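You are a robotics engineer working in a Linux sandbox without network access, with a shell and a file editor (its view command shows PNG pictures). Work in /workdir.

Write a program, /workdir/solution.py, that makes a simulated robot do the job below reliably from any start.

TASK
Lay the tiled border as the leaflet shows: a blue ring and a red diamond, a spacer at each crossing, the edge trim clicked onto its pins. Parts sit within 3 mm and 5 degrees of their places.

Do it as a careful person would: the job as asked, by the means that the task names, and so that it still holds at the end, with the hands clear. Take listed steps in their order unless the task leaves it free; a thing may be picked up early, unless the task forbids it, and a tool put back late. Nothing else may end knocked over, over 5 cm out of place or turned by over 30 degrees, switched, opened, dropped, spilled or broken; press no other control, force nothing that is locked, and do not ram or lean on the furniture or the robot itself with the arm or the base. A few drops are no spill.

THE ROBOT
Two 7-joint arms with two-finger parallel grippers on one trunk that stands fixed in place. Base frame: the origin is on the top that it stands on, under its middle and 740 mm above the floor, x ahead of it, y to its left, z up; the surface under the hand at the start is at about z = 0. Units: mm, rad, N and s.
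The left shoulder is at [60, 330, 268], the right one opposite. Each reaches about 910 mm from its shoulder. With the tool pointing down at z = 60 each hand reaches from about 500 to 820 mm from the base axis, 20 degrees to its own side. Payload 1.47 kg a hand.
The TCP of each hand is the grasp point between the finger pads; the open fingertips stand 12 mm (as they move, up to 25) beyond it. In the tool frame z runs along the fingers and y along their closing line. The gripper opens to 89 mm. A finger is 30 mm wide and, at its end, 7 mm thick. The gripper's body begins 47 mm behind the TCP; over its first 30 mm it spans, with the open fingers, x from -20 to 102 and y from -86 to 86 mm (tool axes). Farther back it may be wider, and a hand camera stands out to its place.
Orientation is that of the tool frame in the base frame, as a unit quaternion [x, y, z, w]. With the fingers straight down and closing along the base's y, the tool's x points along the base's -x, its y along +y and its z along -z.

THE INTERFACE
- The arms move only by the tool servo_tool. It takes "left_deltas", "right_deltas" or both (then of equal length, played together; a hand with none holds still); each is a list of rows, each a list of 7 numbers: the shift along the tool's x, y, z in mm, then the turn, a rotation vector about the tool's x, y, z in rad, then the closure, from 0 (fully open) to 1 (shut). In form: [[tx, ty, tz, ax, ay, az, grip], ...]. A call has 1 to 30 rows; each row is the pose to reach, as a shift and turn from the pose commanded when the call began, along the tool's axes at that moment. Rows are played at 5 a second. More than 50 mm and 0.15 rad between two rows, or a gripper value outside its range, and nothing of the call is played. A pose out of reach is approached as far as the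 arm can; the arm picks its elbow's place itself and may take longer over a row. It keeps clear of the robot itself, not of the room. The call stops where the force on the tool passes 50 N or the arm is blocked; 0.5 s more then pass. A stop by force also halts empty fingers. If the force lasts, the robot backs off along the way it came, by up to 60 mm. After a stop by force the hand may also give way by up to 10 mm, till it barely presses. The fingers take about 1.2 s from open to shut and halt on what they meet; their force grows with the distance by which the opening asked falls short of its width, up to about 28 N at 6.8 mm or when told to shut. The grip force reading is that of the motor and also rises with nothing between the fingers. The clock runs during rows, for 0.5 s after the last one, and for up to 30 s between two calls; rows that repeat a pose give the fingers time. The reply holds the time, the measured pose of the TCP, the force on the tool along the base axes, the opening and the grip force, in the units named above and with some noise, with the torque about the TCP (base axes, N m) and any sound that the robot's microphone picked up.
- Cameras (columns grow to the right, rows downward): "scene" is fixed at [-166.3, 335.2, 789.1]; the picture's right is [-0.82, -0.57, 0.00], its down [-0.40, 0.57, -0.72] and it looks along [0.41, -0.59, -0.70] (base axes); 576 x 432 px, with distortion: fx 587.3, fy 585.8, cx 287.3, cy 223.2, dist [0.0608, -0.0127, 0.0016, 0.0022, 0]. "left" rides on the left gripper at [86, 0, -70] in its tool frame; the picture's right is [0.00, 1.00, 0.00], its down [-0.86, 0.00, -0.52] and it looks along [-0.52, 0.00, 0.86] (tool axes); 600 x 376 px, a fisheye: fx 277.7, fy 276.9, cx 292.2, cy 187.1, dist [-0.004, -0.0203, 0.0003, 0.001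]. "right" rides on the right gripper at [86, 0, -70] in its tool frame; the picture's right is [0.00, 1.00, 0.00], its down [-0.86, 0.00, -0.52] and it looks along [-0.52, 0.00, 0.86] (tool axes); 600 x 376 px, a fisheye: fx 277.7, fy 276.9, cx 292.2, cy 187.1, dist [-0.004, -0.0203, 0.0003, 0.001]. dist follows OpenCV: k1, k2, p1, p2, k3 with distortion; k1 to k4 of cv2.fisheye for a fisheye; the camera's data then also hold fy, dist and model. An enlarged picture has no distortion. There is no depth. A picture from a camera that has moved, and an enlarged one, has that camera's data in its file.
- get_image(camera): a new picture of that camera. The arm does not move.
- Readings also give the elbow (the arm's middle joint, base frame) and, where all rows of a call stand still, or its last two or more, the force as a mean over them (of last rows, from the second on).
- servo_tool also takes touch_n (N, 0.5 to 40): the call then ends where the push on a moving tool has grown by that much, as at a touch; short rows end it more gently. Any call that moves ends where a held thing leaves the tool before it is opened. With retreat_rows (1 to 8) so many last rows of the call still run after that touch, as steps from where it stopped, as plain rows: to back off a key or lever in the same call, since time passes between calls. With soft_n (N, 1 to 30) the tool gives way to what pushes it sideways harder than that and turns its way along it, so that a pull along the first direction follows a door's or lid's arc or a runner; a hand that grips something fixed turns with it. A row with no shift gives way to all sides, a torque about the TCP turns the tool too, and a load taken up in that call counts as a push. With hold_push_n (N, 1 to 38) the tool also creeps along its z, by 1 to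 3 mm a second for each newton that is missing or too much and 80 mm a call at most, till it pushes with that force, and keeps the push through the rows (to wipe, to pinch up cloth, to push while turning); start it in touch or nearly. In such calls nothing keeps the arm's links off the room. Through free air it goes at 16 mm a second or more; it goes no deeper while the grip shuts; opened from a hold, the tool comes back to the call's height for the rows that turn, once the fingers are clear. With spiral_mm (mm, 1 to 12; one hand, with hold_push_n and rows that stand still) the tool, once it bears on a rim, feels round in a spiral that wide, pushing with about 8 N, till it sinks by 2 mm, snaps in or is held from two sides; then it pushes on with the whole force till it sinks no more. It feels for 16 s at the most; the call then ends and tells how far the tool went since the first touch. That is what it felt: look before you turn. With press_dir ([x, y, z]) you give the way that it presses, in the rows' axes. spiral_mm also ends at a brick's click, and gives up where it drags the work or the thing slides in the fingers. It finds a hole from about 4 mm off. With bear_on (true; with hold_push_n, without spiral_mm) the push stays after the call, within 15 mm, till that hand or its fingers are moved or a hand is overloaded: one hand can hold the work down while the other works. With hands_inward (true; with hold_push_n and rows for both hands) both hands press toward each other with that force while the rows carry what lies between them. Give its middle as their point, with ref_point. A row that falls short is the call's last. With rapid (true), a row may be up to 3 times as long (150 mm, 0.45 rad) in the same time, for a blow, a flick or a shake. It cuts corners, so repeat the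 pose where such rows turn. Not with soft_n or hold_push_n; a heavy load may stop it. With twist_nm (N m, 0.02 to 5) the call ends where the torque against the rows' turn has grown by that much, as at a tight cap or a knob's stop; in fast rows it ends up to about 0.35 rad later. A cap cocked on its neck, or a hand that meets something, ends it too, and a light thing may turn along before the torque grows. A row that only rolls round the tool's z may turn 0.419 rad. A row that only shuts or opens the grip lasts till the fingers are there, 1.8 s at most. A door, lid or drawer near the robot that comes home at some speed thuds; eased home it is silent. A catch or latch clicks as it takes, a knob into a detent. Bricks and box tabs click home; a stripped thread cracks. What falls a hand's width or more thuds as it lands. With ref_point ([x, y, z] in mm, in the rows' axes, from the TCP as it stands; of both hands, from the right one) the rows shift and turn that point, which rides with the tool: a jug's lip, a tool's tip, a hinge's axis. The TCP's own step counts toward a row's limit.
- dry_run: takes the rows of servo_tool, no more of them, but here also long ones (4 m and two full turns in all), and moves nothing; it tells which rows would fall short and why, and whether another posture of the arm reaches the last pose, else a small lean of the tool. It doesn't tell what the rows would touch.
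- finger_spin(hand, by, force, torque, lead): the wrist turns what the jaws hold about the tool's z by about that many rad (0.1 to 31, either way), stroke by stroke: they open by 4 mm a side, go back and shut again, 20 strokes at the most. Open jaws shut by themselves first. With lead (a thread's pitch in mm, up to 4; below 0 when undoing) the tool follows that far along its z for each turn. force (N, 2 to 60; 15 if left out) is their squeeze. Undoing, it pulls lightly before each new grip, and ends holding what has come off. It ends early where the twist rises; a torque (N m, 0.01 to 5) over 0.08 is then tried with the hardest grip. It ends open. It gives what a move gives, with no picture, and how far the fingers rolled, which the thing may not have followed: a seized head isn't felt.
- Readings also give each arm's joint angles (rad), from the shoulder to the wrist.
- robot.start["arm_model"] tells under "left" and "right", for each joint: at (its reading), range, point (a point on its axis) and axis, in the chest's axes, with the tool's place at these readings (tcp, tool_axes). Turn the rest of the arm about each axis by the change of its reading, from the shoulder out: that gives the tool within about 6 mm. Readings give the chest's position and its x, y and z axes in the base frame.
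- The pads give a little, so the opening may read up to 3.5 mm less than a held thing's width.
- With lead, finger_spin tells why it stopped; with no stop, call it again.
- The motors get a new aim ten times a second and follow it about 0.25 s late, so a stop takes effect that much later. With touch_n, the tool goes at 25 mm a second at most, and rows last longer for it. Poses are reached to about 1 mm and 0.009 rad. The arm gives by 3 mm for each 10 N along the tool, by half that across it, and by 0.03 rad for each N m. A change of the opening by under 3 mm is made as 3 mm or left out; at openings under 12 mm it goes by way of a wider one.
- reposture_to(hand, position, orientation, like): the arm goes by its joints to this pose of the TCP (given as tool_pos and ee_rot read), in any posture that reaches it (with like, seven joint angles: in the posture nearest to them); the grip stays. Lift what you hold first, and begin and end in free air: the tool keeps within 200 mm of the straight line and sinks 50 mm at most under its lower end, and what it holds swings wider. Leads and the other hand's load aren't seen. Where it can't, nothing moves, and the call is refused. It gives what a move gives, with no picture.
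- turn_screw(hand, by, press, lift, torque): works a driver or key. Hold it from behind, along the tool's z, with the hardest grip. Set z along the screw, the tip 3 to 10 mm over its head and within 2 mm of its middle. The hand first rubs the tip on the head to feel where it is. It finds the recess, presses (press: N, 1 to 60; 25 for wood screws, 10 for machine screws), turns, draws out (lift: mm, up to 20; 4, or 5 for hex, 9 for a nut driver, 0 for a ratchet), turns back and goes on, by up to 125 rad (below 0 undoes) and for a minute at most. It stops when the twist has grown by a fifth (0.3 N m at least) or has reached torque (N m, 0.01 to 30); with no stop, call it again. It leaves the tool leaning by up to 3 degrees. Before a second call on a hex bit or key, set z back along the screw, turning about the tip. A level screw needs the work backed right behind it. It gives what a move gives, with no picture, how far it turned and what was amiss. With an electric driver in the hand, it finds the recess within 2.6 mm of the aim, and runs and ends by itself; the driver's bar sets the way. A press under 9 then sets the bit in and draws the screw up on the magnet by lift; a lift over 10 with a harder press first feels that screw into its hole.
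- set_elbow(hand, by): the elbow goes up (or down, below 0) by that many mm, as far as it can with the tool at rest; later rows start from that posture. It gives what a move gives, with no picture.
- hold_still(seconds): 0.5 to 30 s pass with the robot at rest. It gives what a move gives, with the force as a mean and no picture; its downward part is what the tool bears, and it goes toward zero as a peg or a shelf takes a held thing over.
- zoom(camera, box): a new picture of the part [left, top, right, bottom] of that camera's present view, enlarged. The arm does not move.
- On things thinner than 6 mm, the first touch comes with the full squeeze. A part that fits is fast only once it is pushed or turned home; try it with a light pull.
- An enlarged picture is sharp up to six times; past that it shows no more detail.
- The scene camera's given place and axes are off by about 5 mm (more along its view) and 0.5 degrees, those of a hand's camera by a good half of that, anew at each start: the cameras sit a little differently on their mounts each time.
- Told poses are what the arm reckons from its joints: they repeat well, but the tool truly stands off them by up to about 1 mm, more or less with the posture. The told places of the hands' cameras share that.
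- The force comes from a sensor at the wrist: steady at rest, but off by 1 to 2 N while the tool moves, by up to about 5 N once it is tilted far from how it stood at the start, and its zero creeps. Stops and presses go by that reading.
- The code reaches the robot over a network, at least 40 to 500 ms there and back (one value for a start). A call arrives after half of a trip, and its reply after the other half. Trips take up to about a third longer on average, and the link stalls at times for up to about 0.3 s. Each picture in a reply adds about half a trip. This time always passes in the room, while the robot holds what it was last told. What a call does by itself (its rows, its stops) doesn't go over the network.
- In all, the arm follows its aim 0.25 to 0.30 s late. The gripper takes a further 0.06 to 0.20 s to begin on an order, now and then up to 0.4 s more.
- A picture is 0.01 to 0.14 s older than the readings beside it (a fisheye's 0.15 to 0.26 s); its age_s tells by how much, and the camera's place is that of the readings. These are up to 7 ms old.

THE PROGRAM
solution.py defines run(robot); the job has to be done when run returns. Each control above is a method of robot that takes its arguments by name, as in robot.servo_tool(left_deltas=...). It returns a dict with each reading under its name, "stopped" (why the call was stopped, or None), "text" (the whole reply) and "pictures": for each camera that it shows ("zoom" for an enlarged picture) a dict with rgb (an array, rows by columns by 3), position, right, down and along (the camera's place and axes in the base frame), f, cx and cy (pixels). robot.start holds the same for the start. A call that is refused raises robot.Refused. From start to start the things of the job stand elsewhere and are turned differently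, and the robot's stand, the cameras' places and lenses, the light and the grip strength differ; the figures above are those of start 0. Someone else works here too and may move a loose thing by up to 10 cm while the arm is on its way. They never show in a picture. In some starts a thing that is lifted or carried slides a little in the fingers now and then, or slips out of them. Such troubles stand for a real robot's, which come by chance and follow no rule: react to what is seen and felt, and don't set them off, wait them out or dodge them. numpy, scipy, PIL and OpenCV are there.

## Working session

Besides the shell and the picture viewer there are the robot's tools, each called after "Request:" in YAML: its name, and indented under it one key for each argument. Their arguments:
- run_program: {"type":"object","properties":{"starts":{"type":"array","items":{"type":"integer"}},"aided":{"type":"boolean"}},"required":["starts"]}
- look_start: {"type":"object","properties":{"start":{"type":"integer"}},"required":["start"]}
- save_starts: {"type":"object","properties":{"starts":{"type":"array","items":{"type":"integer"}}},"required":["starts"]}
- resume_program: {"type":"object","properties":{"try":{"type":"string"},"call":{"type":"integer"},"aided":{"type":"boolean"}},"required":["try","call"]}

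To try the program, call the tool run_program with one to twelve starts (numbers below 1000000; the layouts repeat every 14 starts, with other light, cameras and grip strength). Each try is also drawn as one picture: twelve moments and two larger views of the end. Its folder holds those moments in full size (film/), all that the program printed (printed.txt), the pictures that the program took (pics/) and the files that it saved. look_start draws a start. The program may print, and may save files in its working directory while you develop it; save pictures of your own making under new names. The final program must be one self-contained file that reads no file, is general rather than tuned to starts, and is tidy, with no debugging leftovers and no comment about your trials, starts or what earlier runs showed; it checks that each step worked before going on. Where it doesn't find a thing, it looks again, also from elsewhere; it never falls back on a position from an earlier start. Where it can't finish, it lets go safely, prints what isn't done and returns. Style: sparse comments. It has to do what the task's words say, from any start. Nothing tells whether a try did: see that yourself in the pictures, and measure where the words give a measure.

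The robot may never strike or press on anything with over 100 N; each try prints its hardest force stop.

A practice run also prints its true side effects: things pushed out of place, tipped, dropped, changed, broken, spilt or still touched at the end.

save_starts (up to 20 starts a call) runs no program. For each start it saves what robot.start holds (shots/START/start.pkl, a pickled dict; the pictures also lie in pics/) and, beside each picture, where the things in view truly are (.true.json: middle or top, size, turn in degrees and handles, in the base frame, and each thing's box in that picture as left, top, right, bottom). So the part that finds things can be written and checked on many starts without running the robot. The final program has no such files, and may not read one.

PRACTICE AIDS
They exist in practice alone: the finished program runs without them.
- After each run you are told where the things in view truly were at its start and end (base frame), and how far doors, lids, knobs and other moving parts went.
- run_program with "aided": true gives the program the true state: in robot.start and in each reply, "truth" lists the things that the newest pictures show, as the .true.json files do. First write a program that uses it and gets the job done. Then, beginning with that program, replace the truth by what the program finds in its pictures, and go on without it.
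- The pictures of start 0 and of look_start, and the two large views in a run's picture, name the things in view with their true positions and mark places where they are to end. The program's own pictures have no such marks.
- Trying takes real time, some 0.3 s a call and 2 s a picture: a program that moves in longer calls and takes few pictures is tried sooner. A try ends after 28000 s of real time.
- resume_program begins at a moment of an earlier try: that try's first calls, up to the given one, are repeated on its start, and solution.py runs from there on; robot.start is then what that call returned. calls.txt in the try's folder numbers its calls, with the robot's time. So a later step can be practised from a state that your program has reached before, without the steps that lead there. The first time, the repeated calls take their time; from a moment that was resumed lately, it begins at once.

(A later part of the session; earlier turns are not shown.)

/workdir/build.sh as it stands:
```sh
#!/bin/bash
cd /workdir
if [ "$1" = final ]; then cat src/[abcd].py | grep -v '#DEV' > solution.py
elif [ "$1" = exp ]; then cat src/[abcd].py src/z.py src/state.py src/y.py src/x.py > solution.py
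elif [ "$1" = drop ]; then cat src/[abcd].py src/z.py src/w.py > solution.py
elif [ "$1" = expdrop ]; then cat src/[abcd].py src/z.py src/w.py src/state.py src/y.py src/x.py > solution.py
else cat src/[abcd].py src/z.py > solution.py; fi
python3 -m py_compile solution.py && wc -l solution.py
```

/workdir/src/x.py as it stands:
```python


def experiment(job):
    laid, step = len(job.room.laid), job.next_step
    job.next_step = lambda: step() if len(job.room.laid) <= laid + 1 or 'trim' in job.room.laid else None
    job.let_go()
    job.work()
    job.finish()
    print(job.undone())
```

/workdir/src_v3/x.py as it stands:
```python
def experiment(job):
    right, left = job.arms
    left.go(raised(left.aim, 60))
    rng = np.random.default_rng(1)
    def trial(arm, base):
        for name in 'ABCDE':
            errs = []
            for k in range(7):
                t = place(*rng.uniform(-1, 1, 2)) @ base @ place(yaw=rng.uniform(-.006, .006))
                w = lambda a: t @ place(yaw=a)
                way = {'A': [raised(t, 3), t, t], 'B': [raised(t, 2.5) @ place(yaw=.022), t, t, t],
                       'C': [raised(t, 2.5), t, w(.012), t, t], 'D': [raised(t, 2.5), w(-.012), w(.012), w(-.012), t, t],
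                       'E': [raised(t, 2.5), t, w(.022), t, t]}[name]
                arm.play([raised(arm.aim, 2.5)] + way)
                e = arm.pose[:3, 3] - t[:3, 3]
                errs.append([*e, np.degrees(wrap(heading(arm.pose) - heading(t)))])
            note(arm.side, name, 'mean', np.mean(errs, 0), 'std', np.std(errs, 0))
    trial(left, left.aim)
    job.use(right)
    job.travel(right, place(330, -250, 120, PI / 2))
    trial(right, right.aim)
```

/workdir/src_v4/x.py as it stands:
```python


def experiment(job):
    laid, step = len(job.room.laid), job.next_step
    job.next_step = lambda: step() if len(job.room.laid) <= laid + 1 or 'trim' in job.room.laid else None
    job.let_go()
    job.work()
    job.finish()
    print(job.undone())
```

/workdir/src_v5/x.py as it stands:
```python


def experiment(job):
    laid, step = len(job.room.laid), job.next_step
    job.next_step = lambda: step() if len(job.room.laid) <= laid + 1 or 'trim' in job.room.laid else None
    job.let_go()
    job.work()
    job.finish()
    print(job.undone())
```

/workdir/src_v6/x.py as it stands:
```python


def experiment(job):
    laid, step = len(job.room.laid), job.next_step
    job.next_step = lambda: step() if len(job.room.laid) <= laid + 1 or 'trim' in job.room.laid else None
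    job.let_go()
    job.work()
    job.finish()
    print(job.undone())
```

Request:
run_program:
  starts: [70,71,72,73,74,75,76,77,78,79,80,81]

```text
start 70: the program ran to its end; ended at 565 s after 369 calls; force stops 0; side effects: none; picture: runs/043_start70/film.png
truly, at the start (base frame, mm): blue cement tile middle [381.0, -54.0, 8.0], turned -10.0 degrees; blue cement tile middle [215.0, -500.0, 8.0], turned -68.0 degrees; blue cement tile middle [271.0, 63.0, 8.0], turned 74.0 degrees; blue cement tile middle [194.0, -414.0, 8.0], turned -179.0 degrees; red cement tile middle [402.0, -422.0, 8.0], turned 85.0 degrees; red cement tile middle [289.0, -38.0, 8.0], turned 157.0 degrees; red cement tile middle [285.0, -420.0, 8.0], turned -2.0 degrees; red cement tile middle [383.0, 71.0, 8.0], turned -107.0 degrees; green cross spacer middle [143.0, -113.0, 13.0], turned -90.0 degrees; green cross spacer middle [117.0, -57.0, 13.0], turned -96.0 degrees; green cross spacer middle [215.0, -47.0, 13.0], turned -63.0 degrees; front edge trim middle [189.0, -198.0, 8.0], turned -94.0 degrees; leaflet middle [562.0, -228.0, 133.0], turned -92.0 degrees; chrome cover dome middle [275.0, 190.0, 12.0], turned -90.0 degrees; red handwheel middle [360.0, 230.0, 11.0], turned -90.0 degrees; brass bonnet middle [190.0, 205.0, 29.0], turned -90.0 degrees
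truly, at the end (base frame, mm): blue cement tile middle [332.0, -150.0, 20.0], turned 180.0 degrees; blue cement tile middle [332.0, -203.0, 20.0], turned 90.0 degrees; blue cement tile middle [278.0, -150.0, 20.0], turned -90.0 degrees; blue cement tile middle [279.0, -203.0, 20.0], turned 0.0 degrees; red cement tile middle [279.0, -256.0, 20.0], turned -90.0 degrees; red cement tile middle [332.0, -310.0, 20.0], turned 90.0 degrees; red cement tile middle [332.0, -256.0, 20.0], turned 180.0 degrees; red cement tile middle [278.0, -310.0, 20.0], turned 0.0 degrees; green cross spacer middle [306.0, -230.0, 32.0], turned -90.0 degrees; green cross spacer middle [306.0, -283.0, 32.0], turned -90.0 degrees; green cross spacer middle [306.0, -177.0, 32.0], turned -90.0 degrees; front edge trim middle [246.0, -230.0, 20.0], turned -90.0 degrees; red handwheel middle [360.0, 230.0, 11.0], turned -90.0 degrees; chrome cover dome middle [275.0, 190.0, 12.0], turned -90.0 degrees; brass bonnet middle [190.0, 205.0, 29.0], turned -90.0 degrees
The border is laid.

start 71: the program ran to its end; ended at 625 s after 478 calls; force stops 0; side effects: none; picture: runs/043_start71/film.png
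truly, at the start (base frame, mm): blue cement tile middle [373.0, -44.0, 8.0], turned 1.0 degrees; blue cement tile middle [370.0, -543.0, 8.0], turned -89.0 degrees; blue cement tile middle [288.0, 73.0, 8.0], turned 82.0 degrees; blue cement tile middle [219.0, -443.0, 8.0], turned -177.0 degrees; red cement tile middle [373.0, -466.0, 8.0], turned 86.0 degrees; red cement tile middle [266.0, -6.0, 8.0], turned 176.0 degrees; red cement tile middle [294.0, -430.0, 8.0], turned 1.0 degrees; red cement tile middle [385.0, 53.0, 8.0], turned -94.0 degrees; green cross spacer middle [202.0, -70.0, 13.0], turned -54.0 degrees; green cross spacer middle [107.0, -22.0, 13.0], turned -75.0 degrees; green cross spacer middle [143.0, 91.0, 13.0], turned -64.0 degrees; front edge trim middle [196.0, -228.0, 8.0], turned -90.0 degrees; leaflet middle [533.0, -273.0, 133.0], turned -91.0 degrees; chrome cover dome middle [275.0, 190.0, 12.0], turned -90.0 degrees; red handwheel middle [360.0, 230.0, 11.0], turned -90.0 degrees; brass bonnet middle [190.0, 205.0, 29.0], turned -90.0 degrees
truly, at the end (base frame, mm): blue cement tile middle [332.0, -150.0, 20.0], turned -180.0 degrees; blue cement tile middle [332.0, -203.0, 20.0], turned 90.0 degrees; blue cement tile middle [279.0, -150.0, 20.0], turned -90.0 degrees; blue cement tile middle [279.0, -203.0, 20.0], turned 0.0 degrees; red cement tile middle [279.0, -310.0, 20.0], turned 0.0 degrees; red cement tile middle [332.0, -310.0, 20.0], turned 90.0 degrees; red cement tile middle [279.0, -256.0, 20.0], turned -90.0 degrees; red cement tile middle [332.0, -257.0, 20.0], turned 180.0 degrees; green cross spacer middle [306.0, -176.0, 32.0], turned -90.0 degrees; green cross spacer middle [306.0, -284.0, 32.0], turned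 -90.0 degrees; green cross spacer middle [306.0, -230.0, 32.0], turned -90.0 degrees; front edge trim middle [246.0, -230.0, 20.0], turned -90.0 degrees; chrome cover dome middle [275.0, 190.0, 12.0], turned -90.0 degrees; brass bonnet middle [190.0, 205.0, 29.0], turned -90.0 degrees; leaflet middle [564.0, 475.0, 133.0], turned -90.0 degrees
Setback: the right arm was stopped on its way
Setback: the right arm was stopped on its way
Setback: the grip missed
Setback: the right arm was stopped on its way
The border is laid.

start 72: the program ran to its end; ended at 482 s after 352 calls; force stops 0; side effects: none; picture: runs/043_start72/film.png
truly, at the start (base frame, mm): blue cement tile middle [378.0, -57.0, 8.0], turned 2.0 degrees; blue cement tile middle [316.0, -514.0, 8.0], turned -85.0 degrees; blue cement tile middle [273.0, 37.0, 8.0], turned 99.0 degrees; blue cement tile middle [220.0, -417.0, 8.0], turned -151.0 degrees; red cement tile middle [405.0, -435.0, 8.0], turned 101.0 degrees; red cement tile middle [290.0, -48.0, 8.0], turned 172.0 degrees; red cement tile middle [298.0, -432.0, 8.0], turned 4.0 degrees; red cement tile middle [370.0, 91.0, 8.0], turned -105.0 degrees; green cross spacer middle [180.0, -58.0, 13.0], turned -106.0 degrees; green cross spacer middle [110.0, -80.0, 13.0], turned -85.0 degrees; green cross spacer middle [205.0, 109.0, 13.0], turned -76.0 degrees; front edge trim middle [166.0, -216.0, 8.0], turned -87.0 degrees; leaflet middle [551.0, -165.0, 133.0], turned -84.0 degrees; red handwheel middle [360.0, 230.0, 11.0], turned -90.0 degrees; chrome cover dome middle [275.0, 190.0, 12.0], turned -90.0 degrees; brass bonnet middle [190.0, 205.0, 29.0], turned -90.0 degrees
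truly, at the end (base frame, mm): blue cement tile middle [332.0, -150.0, 20.0], turned 180.0 degrees; blue cement tile middle [278.0, -150.0, 20.0], turned -90.0 degrees; blue cement tile middle [332.0, -204.0, 20.0], turned 90.0 degrees; blue cement tile middle [279.0, -203.0, 20.0], turned 0.0 degrees; red cement tile middle [279.0, -310.0, 20.0], turned 0.0 degrees; red cement tile middle [332.0, -310.0, 20.0], turned 90.0 degrees; red cement tile middle [332.0, -257.0, 20.0], turned -180.0 degrees; red cement tile middle [279.0, -257.0, 20.0], turned -90.0 degrees; green cross spacer middle [306.0, -231.0, 32.0], turned 0.0 degrees; green cross spacer middle [305.0, -283.0, 32.0], turned -91.0 degrees; green cross spacer middle [305.0, -176.0, 32.0], turned -90.0 degrees; front edge trim middle [246.0, -230.0, 20.0], turned -90.0 degrees; chrome cover dome middle [275.0, 190.0, 12.0], turned -90.0 degrees; brass bonnet middle [190.0, 205.0, 29.0], turned -90.0 degrees; leaflet middle [564.0, 475.0, 133.0], turned -90.0 degrees
The border is laid.

start 73: the program ran to its end; ended at 545 s after 379 calls; force stops 0; side effects: none; picture: runs/043_start73/film.png
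truly, at the start (base frame, mm): blue cement tile middle [390.0, -40.0, 8.0], turned 3.0 degrees; blue cement tile middle [305.0, -509.0, 8.0], turned -86.0 degrees; blue cement tile middle [314.0, 79.0, 8.0], turned 104.0 degrees; blue cement tile middle [219.0, -467.0, 8.0], turned -179.0 degrees; red cement tile middle [379.0, -453.0, 8.0], turned 73.0 degrees; red cement tile middle [283.0, -1.0, 8.0], turned 176.0 degrees; red cement tile middle [292.0, -410.0, 8.0], turned -7.0 degrees; red cement tile middle [447.0, 53.0, 8.0], turned -59.0 degrees; green cross spacer middle [227.0, -61.0, 13.0], turned -90.0 degrees; green cross spacer middle [159.0, 33.0, 13.0], turned -106.0 degrees; green cross spacer middle [75.0, -66.0, 13.0], turned -75.0 degrees; front edge trim middle [169.0, -177.0, 8.0], turned -86.0 degrees; leaflet middle [531.0, -225.0, 133.0], turned -90.0 degrees; red handwheel middle [360.0, 230.0, 11.0], turned -90.0 degrees; chrome cover dome middle [275.0, 190.0, 12.0], turned -90.0 degrees
truly, at the end (base frame, mm): blue cement tile middle [332.0, -204.0, 20.0], turned 90.0 degrees; blue cement tile middle [332.0, -150.0, 20.0], turned -180.0 degrees; blue cement tile middle [278.0, -204.0, 20.0], turned 0.0 degrees; blue cement tile middle [278.0, -150.0, 20.0], turned -90.0 degrees; red cement tile middle [279.0, -309.0, 20.0], turned 0.0 degrees; red cement tile middle [332.0, -310.0, 20.0], turned 90.0 degrees; red cement tile middle [332.0, -257.0, 20.0], turned -180.0 degrees; red cement tile middle [278.0, -257.0, 20.0], turned -90.0 degrees; green cross spacer middle [305.0, -177.0, 32.0], turned -90.0 degrees; green cross spacer middle [306.0, -231.0, 32.0], turned -90.0 degrees; green cross spacer middle [306.0, -283.0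, 32.0], turned 0.0 degrees; front edge trim middle [246.0, -230.0, 20.0], turned -90.0 degrees; red handwheel middle [360.0, 230.0, 11.0], turned -90.0 degrees; chrome cover dome middle [275.0, 190.0, 12.0], turned -90.0 degrees; blue index button middle [270.0, 275.0, 7.0], turned -90.0 degrees; brass bonnet middle [190.0, 205.0, 29.0], turned -90.0 degrees
The border is laid.

start 74: the program ran to its end; ended at 639 s after 441 calls; force stops 0; side effects: none; picture: runs/043_start74/film.png
truly, at the start (base frame, mm): blue cement tile middle [429.0, -94.0, 8.0], turned 18.0 degrees; blue cement tile middle [413.0, -586.0, 8.0], turned -76.0 degrees; blue cement tile middle [368.0, -16.0, 8.0], turned 89.0 degrees; blue cement tile middle [238.0, -504.0, 8.0], turned -165.0 degrees; red cement tile middle [443.0, -458.0, 8.0], turned 90.0 degrees; red cement tile middle [333.0, -97.0, 8.0], turned -169.0 degrees; red cement tile middle [337.0, -498.0, 8.0], turned -27.0 degrees; red cement tile middle [579.0, -60.0, 8.0], turned -93.0 degrees; green cross spacer middle [262.0, -119.0, 13.0], turned -68.0 degrees; green cross spacer middle [184.0, -106.0, 13.0], turned -54.0 degrees; green cross spacer middle [155.0, -6.0, 13.0], turned -50.0 degrees; front edge trim middle [178.0, -249.0, 8.0], turned -80.0 degrees; leaflet middle [601.0, -320.0, 133.0], turned -95.0 degrees; red handwheel middle [410.0, 180.0, 11.0], turned -90.0 degrees; chrome cover dome middle [325.0, 140.0, 12.0], turned -90.0 degrees; blue index button middle [320.0, 225.0, 7.0], turned -90.0 degrees
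truly, at the end (base frame, mm): blue cement tile middle [328.0, -200.0, 20.0], turned -90.0 degrees; blue cement tile middle [382.0, -253.0, 20.0], turned 90.0 degrees; blue cement tile middle [382.0, -200.0, 20.0], turned -180.0 degrees; blue cement tile middle [328.0, -253.0, 20.0], turned 0.0 degrees; red cement tile middle [328.0, -307.0, 20.0], turned -89.0 degrees; red cement tile middle [382.0, -307.0, 20.0], turned -180.0 degrees; red cement tile middle [382.0, -360.0, 20.0], turned 90.0 degrees; red cement tile middle [328.0, -360.0, 20.0], turned 0.0 degrees; green cross spacer middle [356.0, -227.0, 32.0], turned -89.0 degrees; green cross spacer middle [355.0, -280.0, 32.0], turned -90.0 degrees; green cross spacer middle [356.0, -334.0, 32.0], turned -90.0 degrees; front edge trim middle [296.0, -280.0, 20.0], turned -90.0 degrees; chrome cover dome middle [325.0, 140.0, 12.0], turned -90.0 degrees; brass bonnet middle [240.0, 155.0, 29.0], turned -90.0 degrees; red handwheel middle [410.0, 180.0, 11.0], turned -90.0 degrees; leaflet middle [614.0, 425.0, 133.0], turned -90.0 degrees
Setback: the right arm was stopped on its way
Setback: the right arm was stopped on its way
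The border is laid.

start 75: the program ran to its end; ended at 624 s after 476 calls; force stops 0; side effects: none; picture: runs/043_start75/film.png
truly, at the start (base frame, mm): blue cement tile middle [379.0, -25.0, 8.0], turned -8.0 degrees; blue cement tile middle [227.0, -496.0, 8.0], turned -103.0 degrees; blue cement tile middle [289.0, 92.0, 8.0], turned 70.0 degrees; blue cement tile middle [176.0, -417.0, 8.0], turned 164.0 degrees; red cement tile middle [380.0, -421.0, 8.0], turned 88.0 degrees; red cement tile middle [278.0, -26.0, 8.0], turned 164.0 degrees; red cement tile middle [282.0, -409.0, 8.0], turned -14.0 degrees; red cement tile middle [396.0, 49.0, 8.0], turned -91.0 degrees; green cross spacer middle [192.0, -96.0, 13.0], turned -101.0 degrees; green cross spacer middle [137.0, -52.0, 13.0], turned -69.0 degrees; green cross spacer middle [109.0, 23.0, 13.0], turned -92.0 degrees; front edge trim middle [180.0, -258.0, 8.0], turned -95.0 degrees; leaflet middle [560.0, -195.0, 133.0], turned -93.0 degrees; red handwheel middle [360.0, 230.0, 11.0], turned -90.0 degrees; chrome cover dome middle [275.0, 190.0, 12.0], turned -90.0 degrees; brass bonnet middle [190.0, 205.0, 29.0], turned -90.0 degrees
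truly, at the end (base frame, mm): blue cement tile middle [332.0, -150.0, 20.0], turned -180.0 degrees; blue cement tile middle [332.0, -204.0, 20.0], turned 89.0 degrees; blue cement tile middle [278.0, -150.0, 20.0], turned -90.0 degrees; blue cement tile middle [279.0, -203.0, 20.0], turned -1.0 degrees; red cement tile middle [279.0, -257.0, 20.0], turned -90.0 degrees; red cement tile middle [332.0, -310.0, 20.0], turned 90.0 degrees; red cement tile middle [279.0, -310.0, 20.0], turned 0.0 degrees; red cement tile middle [332.0, -257.0, 20.0], turned -180.0 degrees; green cross spacer middle [306.0, -177.0, 32.0], turned -90.0 degrees; green cross spacer middle [305.0, -230.0, 32.0], turned -91.0 degrees; green cross spacer middle [306.0, -283.0, 32.0], turned -90.0 degrees; front edge trim middle [246.0, -230.0, 20.0], turned -90.0 degrees; red handwheel middle [360.0, 230.0, 11.0], turned -90.0 degrees; chrome cover dome middle [275.0, 190.0, 12.0], turned -90.0 degrees; brass bonnet middle [190.0, 205.0, 29.0], turned -90.0 degrees; leaflet middle [564.0, 475.0, 133.0], turned -90.0 degrees
Setback: a spacer does not go in
The border is laid.

start 76: the program ran to its end; ended at 592 s after 433 calls; force stops 1, the hardest at 50 N; side effects: none; picture: runs/043_start76/film.png
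truly, at the start (base frame, mm): blue cement tile middle [384.0, -143.0, 8.0], turned -5.0 degrees; blue cement tile middle [404.0, -630.0, 8.0], turned -63.0 degrees; blue cement tile middle [307.0, -14.0, 8.0], turned 78.0 degrees; blue cement tile middle [100.0, -458.0, 8.0], turned -143.0 degrees; red cement tile middle [411.0, -524.0, 8.0], turned 91.0 degrees; red cement tile middle [285.0, -100.0, 8.0], turned -149.0 degrees; red cement tile middle [303.0, -532.0, 8.0], turned -37.0 degrees; red cement tile middle [424.0, -20.0, 8.0], turned -61.0 degrees; green cross spacer middle [219.0, -145.0, 13.0], turned -77.0 degrees; green cross spacer middle [184.0, -79.0, 13.0], turned -66.0 degrees; green cross spacer middle [153.0, -123.0, 13.0], turned -74.0 degrees; front edge trim middle [160.0, -284.0, 8.0], turned -98.0 degrees; red handwheel middle [360.0, 130.0, 11.0], turned -90.0 degrees; chrome cover dome middle [275.0, 90.0, 12.0], turned -90.0 degrees; leaflet middle [552.0, -287.0, 133.0], turned -89.0 degrees; blue index button middle [270.0, 175.0, 7.0], turned -90.0 degrees
truly, at the end (base frame, mm): blue cement tile middle [279.0, -250.0, 20.0], turned -90.0 degrees; blue cement tile middle [332.0, -303.0, 20.0], turned 90.0 degrees; blue cement tile middle [332.0, -250.0, 20.0], turned -180.0 degrees; blue cement tile middle [279.0, -303.0, 20.0], turned 0.0 degrees; red cement tile middle [279.0, -356.0, 20.0], turned -90.0 degrees; red cement tile middle [332.0, -410.0, 20.0], turned 90.0 degrees; red cement tile middle [332.0, -356.0, 20.0], turned -180.0 degrees; red cement tile middle [279.0, -410.0, 20.0], turned 0.0 degrees; green cross spacer middle [306.0, -277.0, 32.0], turned -90.0 degrees; green cross spacer middle [305.0, -330.0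, 32.0], turned -90.0 degrees; green cross spacer middle [306.0, -383.0, 32.0], turned -90.0 degrees; front edge trim middle [246.0, -330.0, 20.0], turned -90.0 degrees; blue index button middle [270.0, 175.0, 7.0], turned -90.0 degrees; red handwheel middle [360.0, 130.0, 11.0], turned -90.0 degrees; chrome cover dome middle [275.0, 90.0, 12.0], turned -90.0 degrees; brass jumper middle [175.0, 185.0, 15.0], turned -90.0 degrees
Setback: the grip missed
Setback: a part slipped from the fingers
The border is laid.

start 77: the program ran to its end; ended at 513 s after 376 calls; force stops 0; side effects: none; picture: runs/043_start77/film.png
truly, at the start (base frame, mm): blue cement tile middle [450.0, -77.0, 8.0], turned 10.0 degrees; blue cement tile middle [362.0, -569.0, 8.0], turned -61.0 degrees; blue cement tile middle [333.0, 17.0, 8.0], turned 120.0 degrees; blue cement tile middle [170.0, -449.0, 8.0], turned -176.0 degrees; red cement tile middle [449.0, -503.0, 8.0], turned 87.0 degrees; red cement tile middle [333.0, -100.0, 8.0], turned 170.0 degrees; red cement tile middle [264.0, -465.0, 8.0], turned -26.0 degrees; red cement tile middle [462.0, 26.0, 8.0], turned -101.0 degrees; green cross spacer middle [270.0, -102.0, 13.0], turned -68.0 degrees; green cross spacer middle [192.0, -56.0, 13.0], turned -75.0 degrees; green cross spacer middle [228.0, 22.0, 13.0], turned -79.0 degrees; front edge trim middle [209.0, -248.0, 8.0], turned -85.0 degrees; leaflet middle [602.0, -254.0, 133.0], turned -92.0 degrees; red handwheel middle [410.0, 180.0, 11.0], turned -90.0 degrees; chrome cover dome middle [325.0, 140.0, 12.0], turned -90.0 degrees; blue index button middle [320.0, 225.0, 7.0], turned -90.0 degrees
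truly, at the end (base frame, mm): blue cement tile middle [329.0, -200.0, 20.0], turned -90.0 degrees; blue cement tile middle [382.0, -253.0, 20.0], turned 90.0 degrees; blue cement tile middle [382.0, -200.0, 20.0], turned -180.0 degrees; blue cement tile middle [328.0, -253.0, 20.0], turned 0.0 degrees; red cement tile middle [328.0, -306.0, 20.0], turned -90.0 degrees; red cement tile middle [382.0, -360.0, 20.0], turned 90.0 degrees; red cement tile middle [329.0, -360.0, 20.0], turned 0.0 degrees; red cement tile middle [382.0, -306.0, 20.0], turned 180.0 degrees; green cross spacer middle [355.0, -226.0, 32.0], turned -90.0 degrees; green cross spacer middle [355.0, -333.0, 32.0], turned -91.0 degrees; green cross spacer middle [355.0, -279.0, 32.0], turned -90.0 degrees; front edge trim middle [296.0, -280.0, 20.0], turned -90.0 degrees; chrome cover dome middle [325.0, 140.0, 12.0], turned -90.0 degrees; brass bonnet middle [240.0, 155.0, 29.0], turned -90.0 degrees; red handwheel middle [410.0, 180.0, 11.0], turned -90.0 degrees
Setback: the grip missed
The border is laid.

start 78: the program ran to its end; ended at 615 s after 399 calls; force stops 0; side effects: none; picture: runs/043_start78/film.png
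truly, at the start (base frame, mm): blue cement tile middle [429.0, -91.0, 8.0], turned -1.0 degrees; blue cement tile middle [458.0, -573.0, 8.0], turned -101.0 degrees; blue cement tile middle [336.0, 17.0, 8.0], turned 87.0 degrees; blue cement tile middle [275.0, -525.0, 8.0], turned 173.0 degrees; red cement tile middle [457.0, -473.0, 8.0], turned 90.0 degrees; red cement tile middle [337.0, -54.0, 8.0], turned -174.0 degrees; red cement tile middle [386.0, -516.0, 8.0], turned 5.0 degrees; red cement tile middle [496.0, -13.0, 8.0], turned -51.0 degrees; green cross spacer middle [236.0, -147.0, 13.0], turned -72.0 degrees; green cross spacer middle [334.0, -112.0, 13.0], turned -52.0 degrees; green cross spacer middle [235.0, -102.0, 13.0], turned -66.0 degrees; front edge trim middle [216.0, -349.0, 8.0], turned -73.0 degrees; leaflet middle [606.0, -275.0, 133.0], turned -90.0 degrees; chrome cover dome middle [325.0, 140.0, 12.0], turned -90.0 degrees; red handwheel middle [410.0, 180.0, 11.0], turned -90.0 degrees; brass bonnet middle [240.0, 155.0, 29.0], turned -90.0 degrees
truly, at the end (base frame, mm): blue cement tile middle [382.0, -253.0, 20.0], turned 90.0 degrees; blue cement tile middle [328.0, -254.0, 20.0], turned 0.0 degrees; blue cement tile middle [382.0, -200.0, 20.0], turned -180.0 degrees; blue cement tile middle [329.0, -200.0, 20.0], turned -90.0 degrees; red cement tile middle [329.0, -307.0, 20.0], turned -91.0 degrees; red cement tile middle [382.0, -360.0, 20.0], turned 90.0 degrees; red cement tile middle [382.0, -307.0, 20.0], turned 180.0 degrees; red cement tile middle [328.0, -360.0, 20.0], turned 0.0 degrees; green cross spacer middle [356.0, -334.0, 32.0], turned -90.0 degrees; green cross spacer middle [356.0, -227.0, 32.0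], turned 0.0 degrees; green cross spacer middle [356.0, -281.0, 32.0], turned -90.0 degrees; front edge trim middle [296.0, -280.0, 20.0], turned -90.0 degrees; chrome cover dome middle [325.0, 140.0, 12.0], turned -90.0 degrees; brass bonnet middle [240.0, 155.0, 29.0], turned -90.0 degrees; red handwheel middle [410.0, 180.0, 11.0], turned -90.0 degrees; leaflet middle [614.0, 425.0, 133.0], turned -90.0 degrees
Setback: the right arm was stopped on its way
The border is laid.

start 79: the program ran to its end; ended at 526 s after 393 calls; force stops 0; side effects: none; picture: runs/043_start79/film.png
truly, at the start (base frame, mm): blue cement tile middle [408.0, -39.0, 8.0], turned -5.0 degrees; blue cement tile middle [363.0, -514.0, 8.0], turned -117.0 degrees; blue cement tile middle [279.0, 34.0, 8.0], turned 80.0 degrees; blue cement tile middle [189.0, -448.0, 8.0], turned -146.0 degrees; red cement tile middle [396.0, -393.0, 8.0], turned 108.0 degrees; red cement tile middle [297.0, -51.0, 8.0], turned 179.0 degrees; red cement tile middle [275.0, -453.0, 8.0], turned 7.0 degrees; red cement tile middle [373.0, 101.0, 8.0], turned -86.0 degrees; green cross spacer middle [175.0, -38.0, 13.0], turned -73.0 degrees; green cross spacer middle [243.0, -36.0, 13.0], turned -95.0 degrees; green cross spacer middle [153.0, 54.0, 13.0], turned -42.0 degrees; front edge trim middle [155.0, -281.0, 8.0], turned -89.0 degrees; leaflet middle [555.0, -197.0, 133.0], turned -91.0 degrees; red handwheel middle [360.0, 230.0, 11.0], turned -90.0 degrees; chrome cover dome middle [275.0, 190.0, 12.0], turned -90.0 degrees
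truly, at the end (base frame, mm): blue cement tile middle [332.0, -150.0, 20.0], turned -180.0 degrees; blue cement tile middle [332.0, -204.0, 20.0], turned 90.0 degrees; blue cement tile middle [279.0, -151.0, 20.0], turned -90.0 degrees; blue cement tile middle [278.0, -204.0, 20.0], turned 0.0 degrees; red cement tile middle [279.0, -257.0, 20.0], turned -90.0 degrees; red cement tile middle [279.0, -310.0, 20.0], turned 0.0 degrees; red cement tile middle [332.0, -310.0, 20.0], turned 90.0 degrees; red cement tile middle [332.0, -257.0, 20.0], turned 180.0 degrees; green cross spacer middle [306.0, -230.0, 32.0], turned -90.0 degrees; green cross spacer middle [306.0, -177.0, 32.0], turned -90.0 degrees; green cross spacer middle [305.0, -284.0, 32.0], turned -90.0 degrees; front edge trim middle [246.0, -230.0, 20.0], turned -90.0 degrees; red handwheel middle [360.0, 230.0, 11.0], turned -90.0 degrees; chrome cover dome middle [275.0, 190.0, 12.0], turned -90.0 degrees; brass bonnet middle [190.0, 205.0, 29.0], turned -90.0 degrees
Setback: the fingers met something
The border is laid.

start 80: the program ran to its end; ended at 532 s after 391 calls; force stops 0; side effects: none; picture: runs/043_start80/film.png
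truly, at the start (base frame, mm): blue cement tile middle [375.0, -52.0, 8.0], turned 2.0 degrees; blue cement tile middle [201.0, -517.0, 8.0], turned -61.0 degrees; blue cement tile middle [293.0, 92.0, 8.0], turned 80.0 degrees; blue cement tile middle [186.0, -441.0, 8.0], turned 176.0 degrees; red cement tile middle [396.0, -471.0, 8.0], turned 92.0 degrees; red cement tile middle [307.0, -12.0, 8.0], turned -174.0 degrees; red cement tile middle [299.0, -456.0, 8.0], turned 7.0 degrees; red cement tile middle [413.0, 47.0, 8.0], turned -79.0 degrees; green cross spacer middle [105.0, -121.0, 13.0], turned -59.0 degrees; green cross spacer middle [136.0, -17.0, 13.0], turned -113.0 degrees; green cross spacer middle [223.0, 14.0, 13.0], turned -59.0 degrees; front edge trim middle [157.0, -267.0, 8.0], turned -89.0 degrees; leaflet middle [545.0, -223.0, 133.0], turned -92.0 degrees; red handwheel middle [360.0, 230.0, 11.0], turned -90.0 degrees; chrome cover dome middle [275.0, 190.0, 12.0], turned -90.0 degrees
truly, at the end (base frame, mm): blue cement tile middle [332.0, -150.0, 20.0], turned -180.0 degrees; blue cement tile middle [332.0, -204.0, 20.0], turned 90.0 degrees; blue cement tile middle [279.0, -150.0, 20.0], turned -90.0 degrees; blue cement tile middle [279.0, -204.0, 20.0], turned 0.0 degrees; red cement tile middle [279.0, -256.0, 20.0], turned -90.0 degrees; red cement tile middle [279.0, -309.0, 20.0], turned 0.0 degrees; red cement tile middle [332.0, -310.0, 20.0], turned 90.0 degrees; red cement tile middle [332.0, -256.0, 20.0], turned -180.0 degrees; green cross spacer middle [306.0, -283.0, 32.0], turned -90.0 degrees; green cross spacer middle [306.0, -230.0, 32.0], turned 1.0 degrees; green cross spacer middle [306.0, -177.0,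 32.0], turned -90.0 degrees; front edge trim middle [246.0, -230.0, 20.0], turned -90.0 degrees; red handwheel middle [360.0, 230.0, 11.0], turned -90.0 degrees; chrome cover dome middle [275.0, 190.0, 12.0], turned -90.0 degrees; blue index button middle [270.0, 275.0, 7.0], turned -90.0 degrees; brass bonnet middle [190.0, 205.0, 29.0], turned -90.0 degrees
Setback: the grip missed
The border is laid.

start 81: the program ran to its end; ended at 654 s after 374 calls; force stops 0; side effects: none; picture: runs/043_start81/film.png
truly, at the start (base frame, mm): blue cement tile middle [396.0, -33.0, 8.0], turned -20.0 degrees; blue cement tile middle [324.0, -539.0, 8.0], turned -101.0 degrees; blue cement tile middle [276.0, 85.0, 8.0], turned 90.0 degrees; blue cement tile middle [189.0, -425.0, 8.0], turned 158.0 degrees; red cement tile middle [399.0, -465.0, 8.0], turned 89.0 degrees; red cement tile middle [274.0, -11.0, 8.0], turned 161.0 degrees; red cement tile middle [269.0, -456.0, 8.0], turned -4.0 degrees; red cement tile middle [407.0, 65.0, 8.0], turned -99.0 degrees; green cross spacer middle [151.0, -71.0, 13.0], turned -106.0 degrees; green cross spacer middle [101.0, -38.0, 13.0], turned -49.0 degrees; green cross spacer middle [164.0, -1.0, 13.0], turned -72.0 degrees; front edge trim middle [170.0, -235.0, 8.0], turned -92.0 degrees; leaflet middle [571.0, -302.0, 133.0], turned -90.0 degrees; red handwheel middle [360.0, 230.0, 11.0], turned -90.0 degrees; chrome cover dome middle [275.0, 190.0, 12.0], turned -90.0 degrees
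truly, at the end (base frame, mm): blue cement tile middle [279.0, -150.0, 20.0], turned -90.0 degrees; blue cement tile middle [332.0, -204.0, 20.0], turned 90.0 degrees; blue cement tile middle [332.0, -150.0, 20.0], turned -180.0 degrees; blue cement tile middle [278.0, -203.0, 20.0], turned 0.0 degrees; red cement tile middle [279.0, -257.0, 20.0], turned -90.0 degrees; red cement tile middle [332.0, -310.0, 20.0], turned 90.0 degrees; red cement tile middle [332.0, -257.0, 20.0], turned -180.0 degrees; red cement tile middle [279.0, -310.0, 20.0], turned 0.0 degrees; green cross spacer middle [305.0, -230.0, 32.0], turned -1.0 degrees; green cross spacer middle [305.0, -283.0, 32.0], turned -90.0 degrees; green cross spacer middle [306.0, -177.0, 32.0], turned -90.0 degrees; front edge trim middle [246.0, -230.0, 20.0], turned -90.0 degrees; chrome cover dome middle [275.0, 190.0, 12.0], turned -90.0 degrees; brass bonnet middle [190.0, 205.0, 29.0], turned -90.0 degrees
Setback: the right arm was stopped on its way
Setback: the right arm was stopped on its way
The border is laid.
```

```bash
cd /workdir; ls runs/043_start76 runs/043_start76/film; head -c 1500 runs/043_start76/calls.txt; echo; grep -n -i -E "stop|heard" runs/043_start76/calls.txt | grep -v -i touch | cut -c1-220 | head -20; cat runs/043_start76/printed.txt
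```

```text
runs/043_start76:
calls.txt
film
film.png
pics
printed.txt
solution.py

runs/043_start76/film:
00_0s.png
01_25s.png
02_52s.png
03_87s.png
04_111s.png
05_146s.png
06_183s.png
07_230s.png
08_288s.png
09_398s.png
10_492s.png
11_592s.png
1 3.2 s servo_tool
2 5.2 s servo_tool
3 5.3 s get_image
4 8.3 s servo_tool
5 8.4 s get_image
6 11.8 s servo_tool
7 11.9 s get_image
8 15.3 s servo_tool
9 15.4 s get_image
10 17.6 s servo_tool
11 17.8 s zoom
12 21.1 s servo_tool
13 21.3 s zoom
14 24.6 s servo_tool
15 24.7 s zoom
16 29.4 s servo_tool
17 33.1 s reposture_to
18 34.6 s servo_tool
19 34.7 s get_image
20 37.0 s servo_tool
21 37.2 s get_image
22 40.5 s servo_tool
23 40.6 s get_image
24 44.0 s servo_tool
25 44.1 s get_image
26 45.5 s servo_tool
27 45.6 s zoom
28 48.9 s servo_tool
29 49.0 s zoom
30 52.4 s servo_tool
31 52.5 s zoom
32 58.5 s dry_run
33 58.6 s dry_run
34 58.7 s dry_run
35 62.0 s servo_tool
36 62.1 s zoom
37 62.3 s dry_run
38 64.0 s servo_tool
39 65.9 s servo_tool
40 67.8 s servo_tool
41 69.0 s servo_tool
42 73.1 s servo_tool
43 73.2 s zoom
44 74.8 s servo_tool
45 77.2 s servo_tool
46 77.3 s zoom
47 79.1 s servo_tool
48 80.8 s servo_tool
49 82.2 s servo_tool
50 82.4 s zoom
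51 82.7 s dry_run
52 82.8 s dry_run
53 82.9 s dry_run
54 85.6 s servo_tool
55 87.0 s set_elbow
56 87.1 s zoom
57 87.3 s dry_run
58 89.0 s servo_tool
59 90.9 s servo_tool
60 92.8 s servo_tool
61 94.1 s servo_tool
62 98.8 s servo_tool
63 98.9 s zoom
64 100.5 s servo_tool
65 102.9 s servo_tool
66 103.1 s zoom
67 104.8 s servo_tool
68 106.5 s servo_tool
69 108.2 s servo_tool
70 109.6 s servo_tool
71 111.1 s servo_tool
72 111.3 s zoom
73 111.6 s dry_run
74 111.7 s dry_run
75 111.8 s dry_run
76 116.5 s servo_tool
77 121.0 s servo_tool
78 121.
Setback: the grip missed
Setback: a part slipped from the fingers
The border is laid.
```

View /workdir/runs/043_start76/film.png

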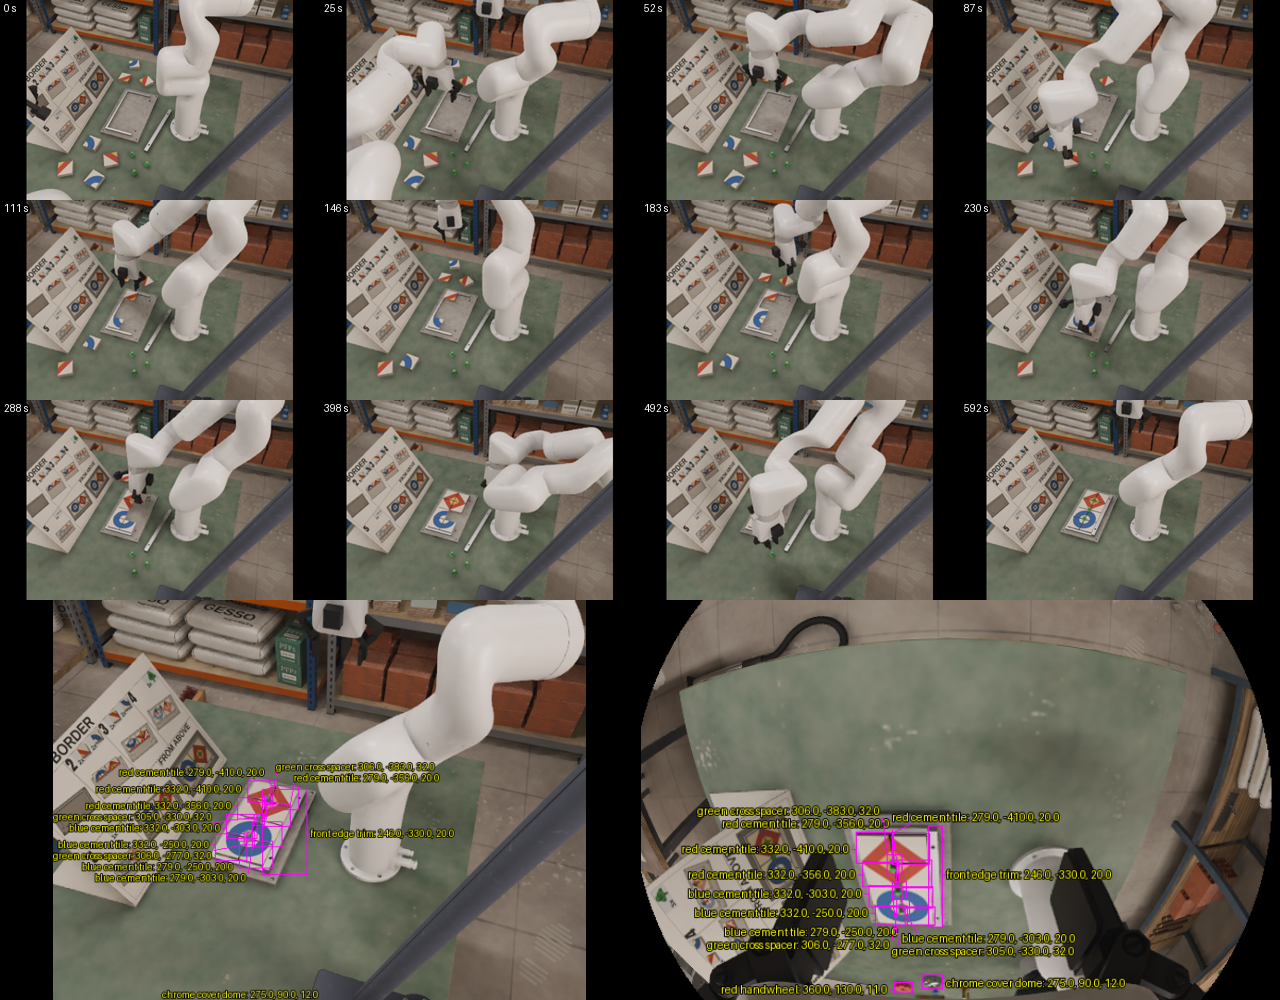

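```bash
cd /workdir && ./build.sh
```

```text
2012 solution.py
```

Request:
run_program:
  starts: [76,75,79,80]

```text
start 76: the program ran to its end; ended at 572 s after 418 calls; force stops 0; side effects: none; picture: runs/044_start76/film.png
truly, at the start (base frame, mm): blue cement tile middle [384.0, -143.0, 8.0], turned -5.0 degrees; blue cement tile middle [404.0, -630.0, 8.0], turned -63.0 degrees; blue cement tile middle [307.0, -14.0, 8.0], turned 78.0 degrees; blue cement tile middle [100.0, -458.0, 8.0], turned -143.0 degrees; red cement tile middle [411.0, -524.0, 8.0], turned 91.0 degrees; red cement tile middle [285.0, -100.0, 8.0], turned -149.0 degrees; red cement tile middle [303.0, -532.0, 8.0], turned -37.0 degrees; red cement tile middle [424.0, -20.0, 8.0], turned -61.0 degrees; green cross spacer middle [219.0, -145.0, 13.0], turned -77.0 degrees; green cross spacer middle [184.0, -79.0, 13.0], turned -66.0 degrees; green cross spacer middle [153.0, -123.0, 13.0], turned -74.0 degrees; front edge trim middle [160.0, -284.0, 8.0], turned -98.0 degrees; red handwheel middle [360.0, 130.0, 11.0], turned -90.0 degrees; chrome cover dome middle [275.0, 90.0, 12.0], turned -90.0 degrees; leaflet middle [552.0, -287.0, 133.0], turned -89.0 degrees; blue index button middle [270.0, 175.0, 7.0], turned -90.0 degrees
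truly, at the end (base frame, mm): blue cement tile middle [332.0, -304.0, 20.0], turned 90.0 degrees; blue cement tile middle [280.0, -250.0, 20.0], turned -90.0 degrees; blue cement tile middle [332.0, -250.0, 20.0], turned -180.0 degrees; blue cement tile middle [280.0, -303.0, 20.0], turned 0.0 degrees; red cement tile middle [279.0, -410.0, 20.0], turned 0.0 degrees; red cement tile middle [332.0, -410.0, 20.0], turned 90.0 degrees; red cement tile middle [332.0, -357.0, 20.0], turned -180.0 degrees; red cement tile middle [280.0, -356.0, 20.0], turned -90.0 degrees; green cross spacer middle [306.0, -277.0, 32.0], turned -90.0 degrees; green cross spacer middle [306.0, -330.0, 32.0], turned -90.0 degrees; green cross spacer middle [306.0, -384.0, 32.0], turned -90.0 degrees; front edge trim middle [246.0, -330.0, 20.0], turned -90.0 degrees; blue index button middle [270.0, 175.0, 7.0], turned -90.0 degrees; red handwheel middle [360.0, 130.0, 11.0], turned -90.0 degrees; chrome cover dome middle [275.0, 90.0, 12.0], turned -90.0 degrees; brass jumper middle [175.0, 185.0, 15.0], turned -90.0 degrees
Setback: the right arm was stopped on its way
Setback: the grip missed
The border is laid.

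start 75: the program ran to its end; ended at 504 s after 386 calls; force stops 0; side effects: none; picture: runs/044_start75/film.png
truly, at the start (base frame, mm): blue cement tile middle [379.0, -25.0, 8.0], turned -8.0 degrees; blue cement tile middle [227.0, -496.0, 8.0], turned -103.0 degrees; blue cement tile middle [289.0, 92.0, 8.0], turned 70.0 degrees; blue cement tile middle [176.0, -417.0, 8.0], turned 164.0 degrees; red cement tile middle [380.0, -421.0, 8.0], turned 88.0 degrees; red cement tile middle [278.0, -26.0, 8.0], turned 164.0 degrees; red cement tile middle [282.0, -409.0, 8.0], turned -14.0 degrees; red cement tile middle [396.0, 49.0, 8.0], turned -91.0 degrees; green cross spacer middle [192.0, -96.0, 13.0], turned -101.0 degrees; green cross spacer middle [137.0, -52.0, 13.0], turned -69.0 degrees; green cross spacer middle [109.0, 23.0, 13.0], turned -92.0 degrees; front edge trim middle [180.0, -258.0, 8.0], turned -95.0 degrees; leaflet middle [560.0, -195.0, 133.0], turned -93.0 degrees; red handwheel middle [360.0, 230.0, 11.0], turned -90.0 degrees; chrome cover dome middle [275.0, 190.0, 12.0], turned -90.0 degrees; brass bonnet middle [190.0, 205.0, 29.0], turned -90.0 degrees
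truly, at the end (base frame, mm): blue cement tile middle [332.0, -150.0, 20.0], turned -180.0 degrees; blue cement tile middle [332.0, -204.0, 20.0], turned 90.0 degrees; blue cement tile middle [278.0, -150.0, 20.0], turned -90.0 degrees; blue cement tile middle [278.0, -204.0, 20.0], turned -1.0 degrees; red cement tile middle [278.0, -257.0, 20.0], turned -90.0 degrees; red cement tile middle [332.0, -310.0, 20.0], turned 90.0 degrees; red cement tile middle [278.0, -310.0, 20.0], turned 0.0 degrees; red cement tile middle [332.0, -257.0, 20.0], turned -180.0 degrees; green cross spacer middle [306.0, -178.0, 32.0], turned -90.0 degrees; green cross spacer middle [305.0, -231.0, 32.0], turned -90.0 degrees; green cross spacer middle [304.0, -284.0, 32.0], turned -90.0 degrees; front edge trim middle [246.0, -230.0, 20.0], turned -90.0 degrees; red handwheel middle [360.0, 230.0, 11.0], turned -90.0 degrees; chrome cover dome middle [275.0, 190.0, 12.0], turned -90.0 degrees; brass bonnet middle [190.0, 205.0, 29.0], turned -90.0 degrees; leaflet middle [564.0, 475.0, 133.0], turned -90.0 degrees
The border is laid.

start 79: the program ran to its end; ended at 527 s after 383 calls; force stops 0; side effects: none; picture: runs/044_start79/film.png
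truly, at the start (base frame, mm): blue cement tile middle [408.0, -39.0, 8.0], turned -5.0 degrees; blue cement tile middle [363.0, -514.0, 8.0], turned -117.0 degrees; blue cement tile middle [279.0, 34.0, 8.0], turned 80.0 degrees; blue cement tile middle [189.0, -448.0, 8.0], turned -146.0 degrees; red cement tile middle [396.0, -393.0, 8.0], turned 108.0 degrees; red cement tile middle [297.0, -51.0, 8.0], turned 179.0 degrees; red cement tile middle [275.0, -453.0, 8.0], turned 7.0 degrees; red cement tile middle [373.0, 101.0, 8.0], turned -86.0 degrees; green cross spacer middle [175.0, -38.0, 13.0], turned -73.0 degrees; green cross spacer middle [243.0, -36.0, 13.0], turned -95.0 degrees; green cross spacer middle [153.0, 54.0, 13.0], turned -42.0 degrees; front edge trim middle [155.0, -281.0, 8.0], turned -89.0 degrees; leaflet middle [555.0, -197.0, 133.0], turned -91.0 degrees; red handwheel middle [360.0, 230.0, 11.0], turned -90.0 degrees; chrome cover dome middle [275.0, 190.0, 12.0], turned -90.0 degrees
truly, at the end (base frame, mm): blue cement tile middle [332.0, -150.0, 20.0], turned -180.0 degrees; blue cement tile middle [332.0, -203.0, 20.0], turned 90.0 degrees; blue cement tile middle [278.0, -150.0, 20.0], turned -90.0 degrees; blue cement tile middle [279.0, -203.0, 20.0], turned 0.0 degrees; red cement tile middle [278.0, -257.0, 20.0], turned -90.0 degrees; red cement tile middle [278.0, -310.0, 20.0], turned 0.0 degrees; red cement tile middle [332.0, -310.0, 20.0], turned 90.0 degrees; red cement tile middle [332.0, -257.0, 20.0], turned 180.0 degrees; green cross spacer middle [306.0, -231.0, 32.0], turned -90.0 degrees; green cross spacer middle [306.0, -177.0, 32.0], turned -90.0 degrees; green cross spacer middle [306.0, -283.0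, 32.0], turned -90.0 degrees; front edge trim middle [246.0, -230.0, 20.0], turned -90.0 degrees; red handwheel middle [360.0, 230.0, 11.0], turned -90.0 degrees; chrome cover dome middle [275.0, 190.0, 12.0], turned -90.0 degrees; brass bonnet middle [190.0, 205.0, 29.0], turned -90.0 degrees
The border is laid.

start 80: the program ran to its end; ended at 539 s after 391 calls; force stops 0; side effects: none; picture: runs/044_start80/film.png
truly, at the start (base frame, mm): blue cement tile middle [375.0, -52.0, 8.0], turned 2.0 degrees; blue cement tile middle [201.0, -517.0, 8.0], turned -61.0 degrees; blue cement tile middle [293.0, 92.0, 8.0], turned 80.0 degrees; blue cement tile middle [186.0, -441.0, 8.0], turned 176.0 degrees; red cement tile middle [396.0, -471.0, 8.0], turned 92.0 degrees; red cement tile middle [307.0, -12.0, 8.0], turned -174.0 degrees; red cement tile middle [299.0, -456.0, 8.0], turned 7.0 degrees; red cement tile middle [413.0, 47.0, 8.0], turned -79.0 degrees; green cross spacer middle [105.0, -121.0, 13.0], turned -59.0 degrees; green cross spacer middle [136.0, -17.0, 13.0], turned -113.0 degrees; green cross spacer middle [223.0, 14.0, 13.0], turned -59.0 degrees; front edge trim middle [157.0, -267.0, 8.0], turned -89.0 degrees; leaflet middle [545.0, -223.0, 133.0], turned -92.0 degrees; red handwheel middle [360.0, 230.0, 11.0], turned -90.0 degrees; chrome cover dome middle [275.0, 190.0, 12.0], turned -90.0 degrees
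truly, at the end (base frame, mm): blue cement tile middle [332.0, -150.0, 20.0], turned -180.0 degrees; blue cement tile middle [332.0, -203.0, 20.0], turned 90.0 degrees; blue cement tile middle [278.0, -150.0, 20.0], turned -90.0 degrees; blue cement tile middle [278.0, -203.0, 20.0], turned 0.0 degrees; red cement tile middle [278.0, -257.0, 20.0], turned -90.0 degrees; red cement tile middle [332.0, -310.0, 20.0], turned 90.0 degrees; red cement tile middle [332.0, -257.0, 20.0], turned 180.0 degrees; red cement tile middle [278.0, -310.0, 20.0], turned 0.0 degrees; green cross spacer middle [305.0, -283.0, 32.0], turned -90.0 degrees; green cross spacer middle [305.0, -230.0, 32.0], turned -1.0 degrees; green cross spacer middle [306.0, -176.0, 32.0], turned -90.0 degrees; front edge trim middle [246.0, -230.0, 20.0], turned -90.0 degrees; chrome cover dome middle [275.0, 190.0, 12.0], turned -90.0 degrees; blue index button middle [270.0, 275.0, 7.0], turned -90.0 degrees; brass bonnet middle [190.0, 205.0, 29.0], turned -90.0 degrees; brass jumper middle [175.0, 285.0, 15.0], turned -90.0 degrees
Setback: the grip missed
The border is laid.
```

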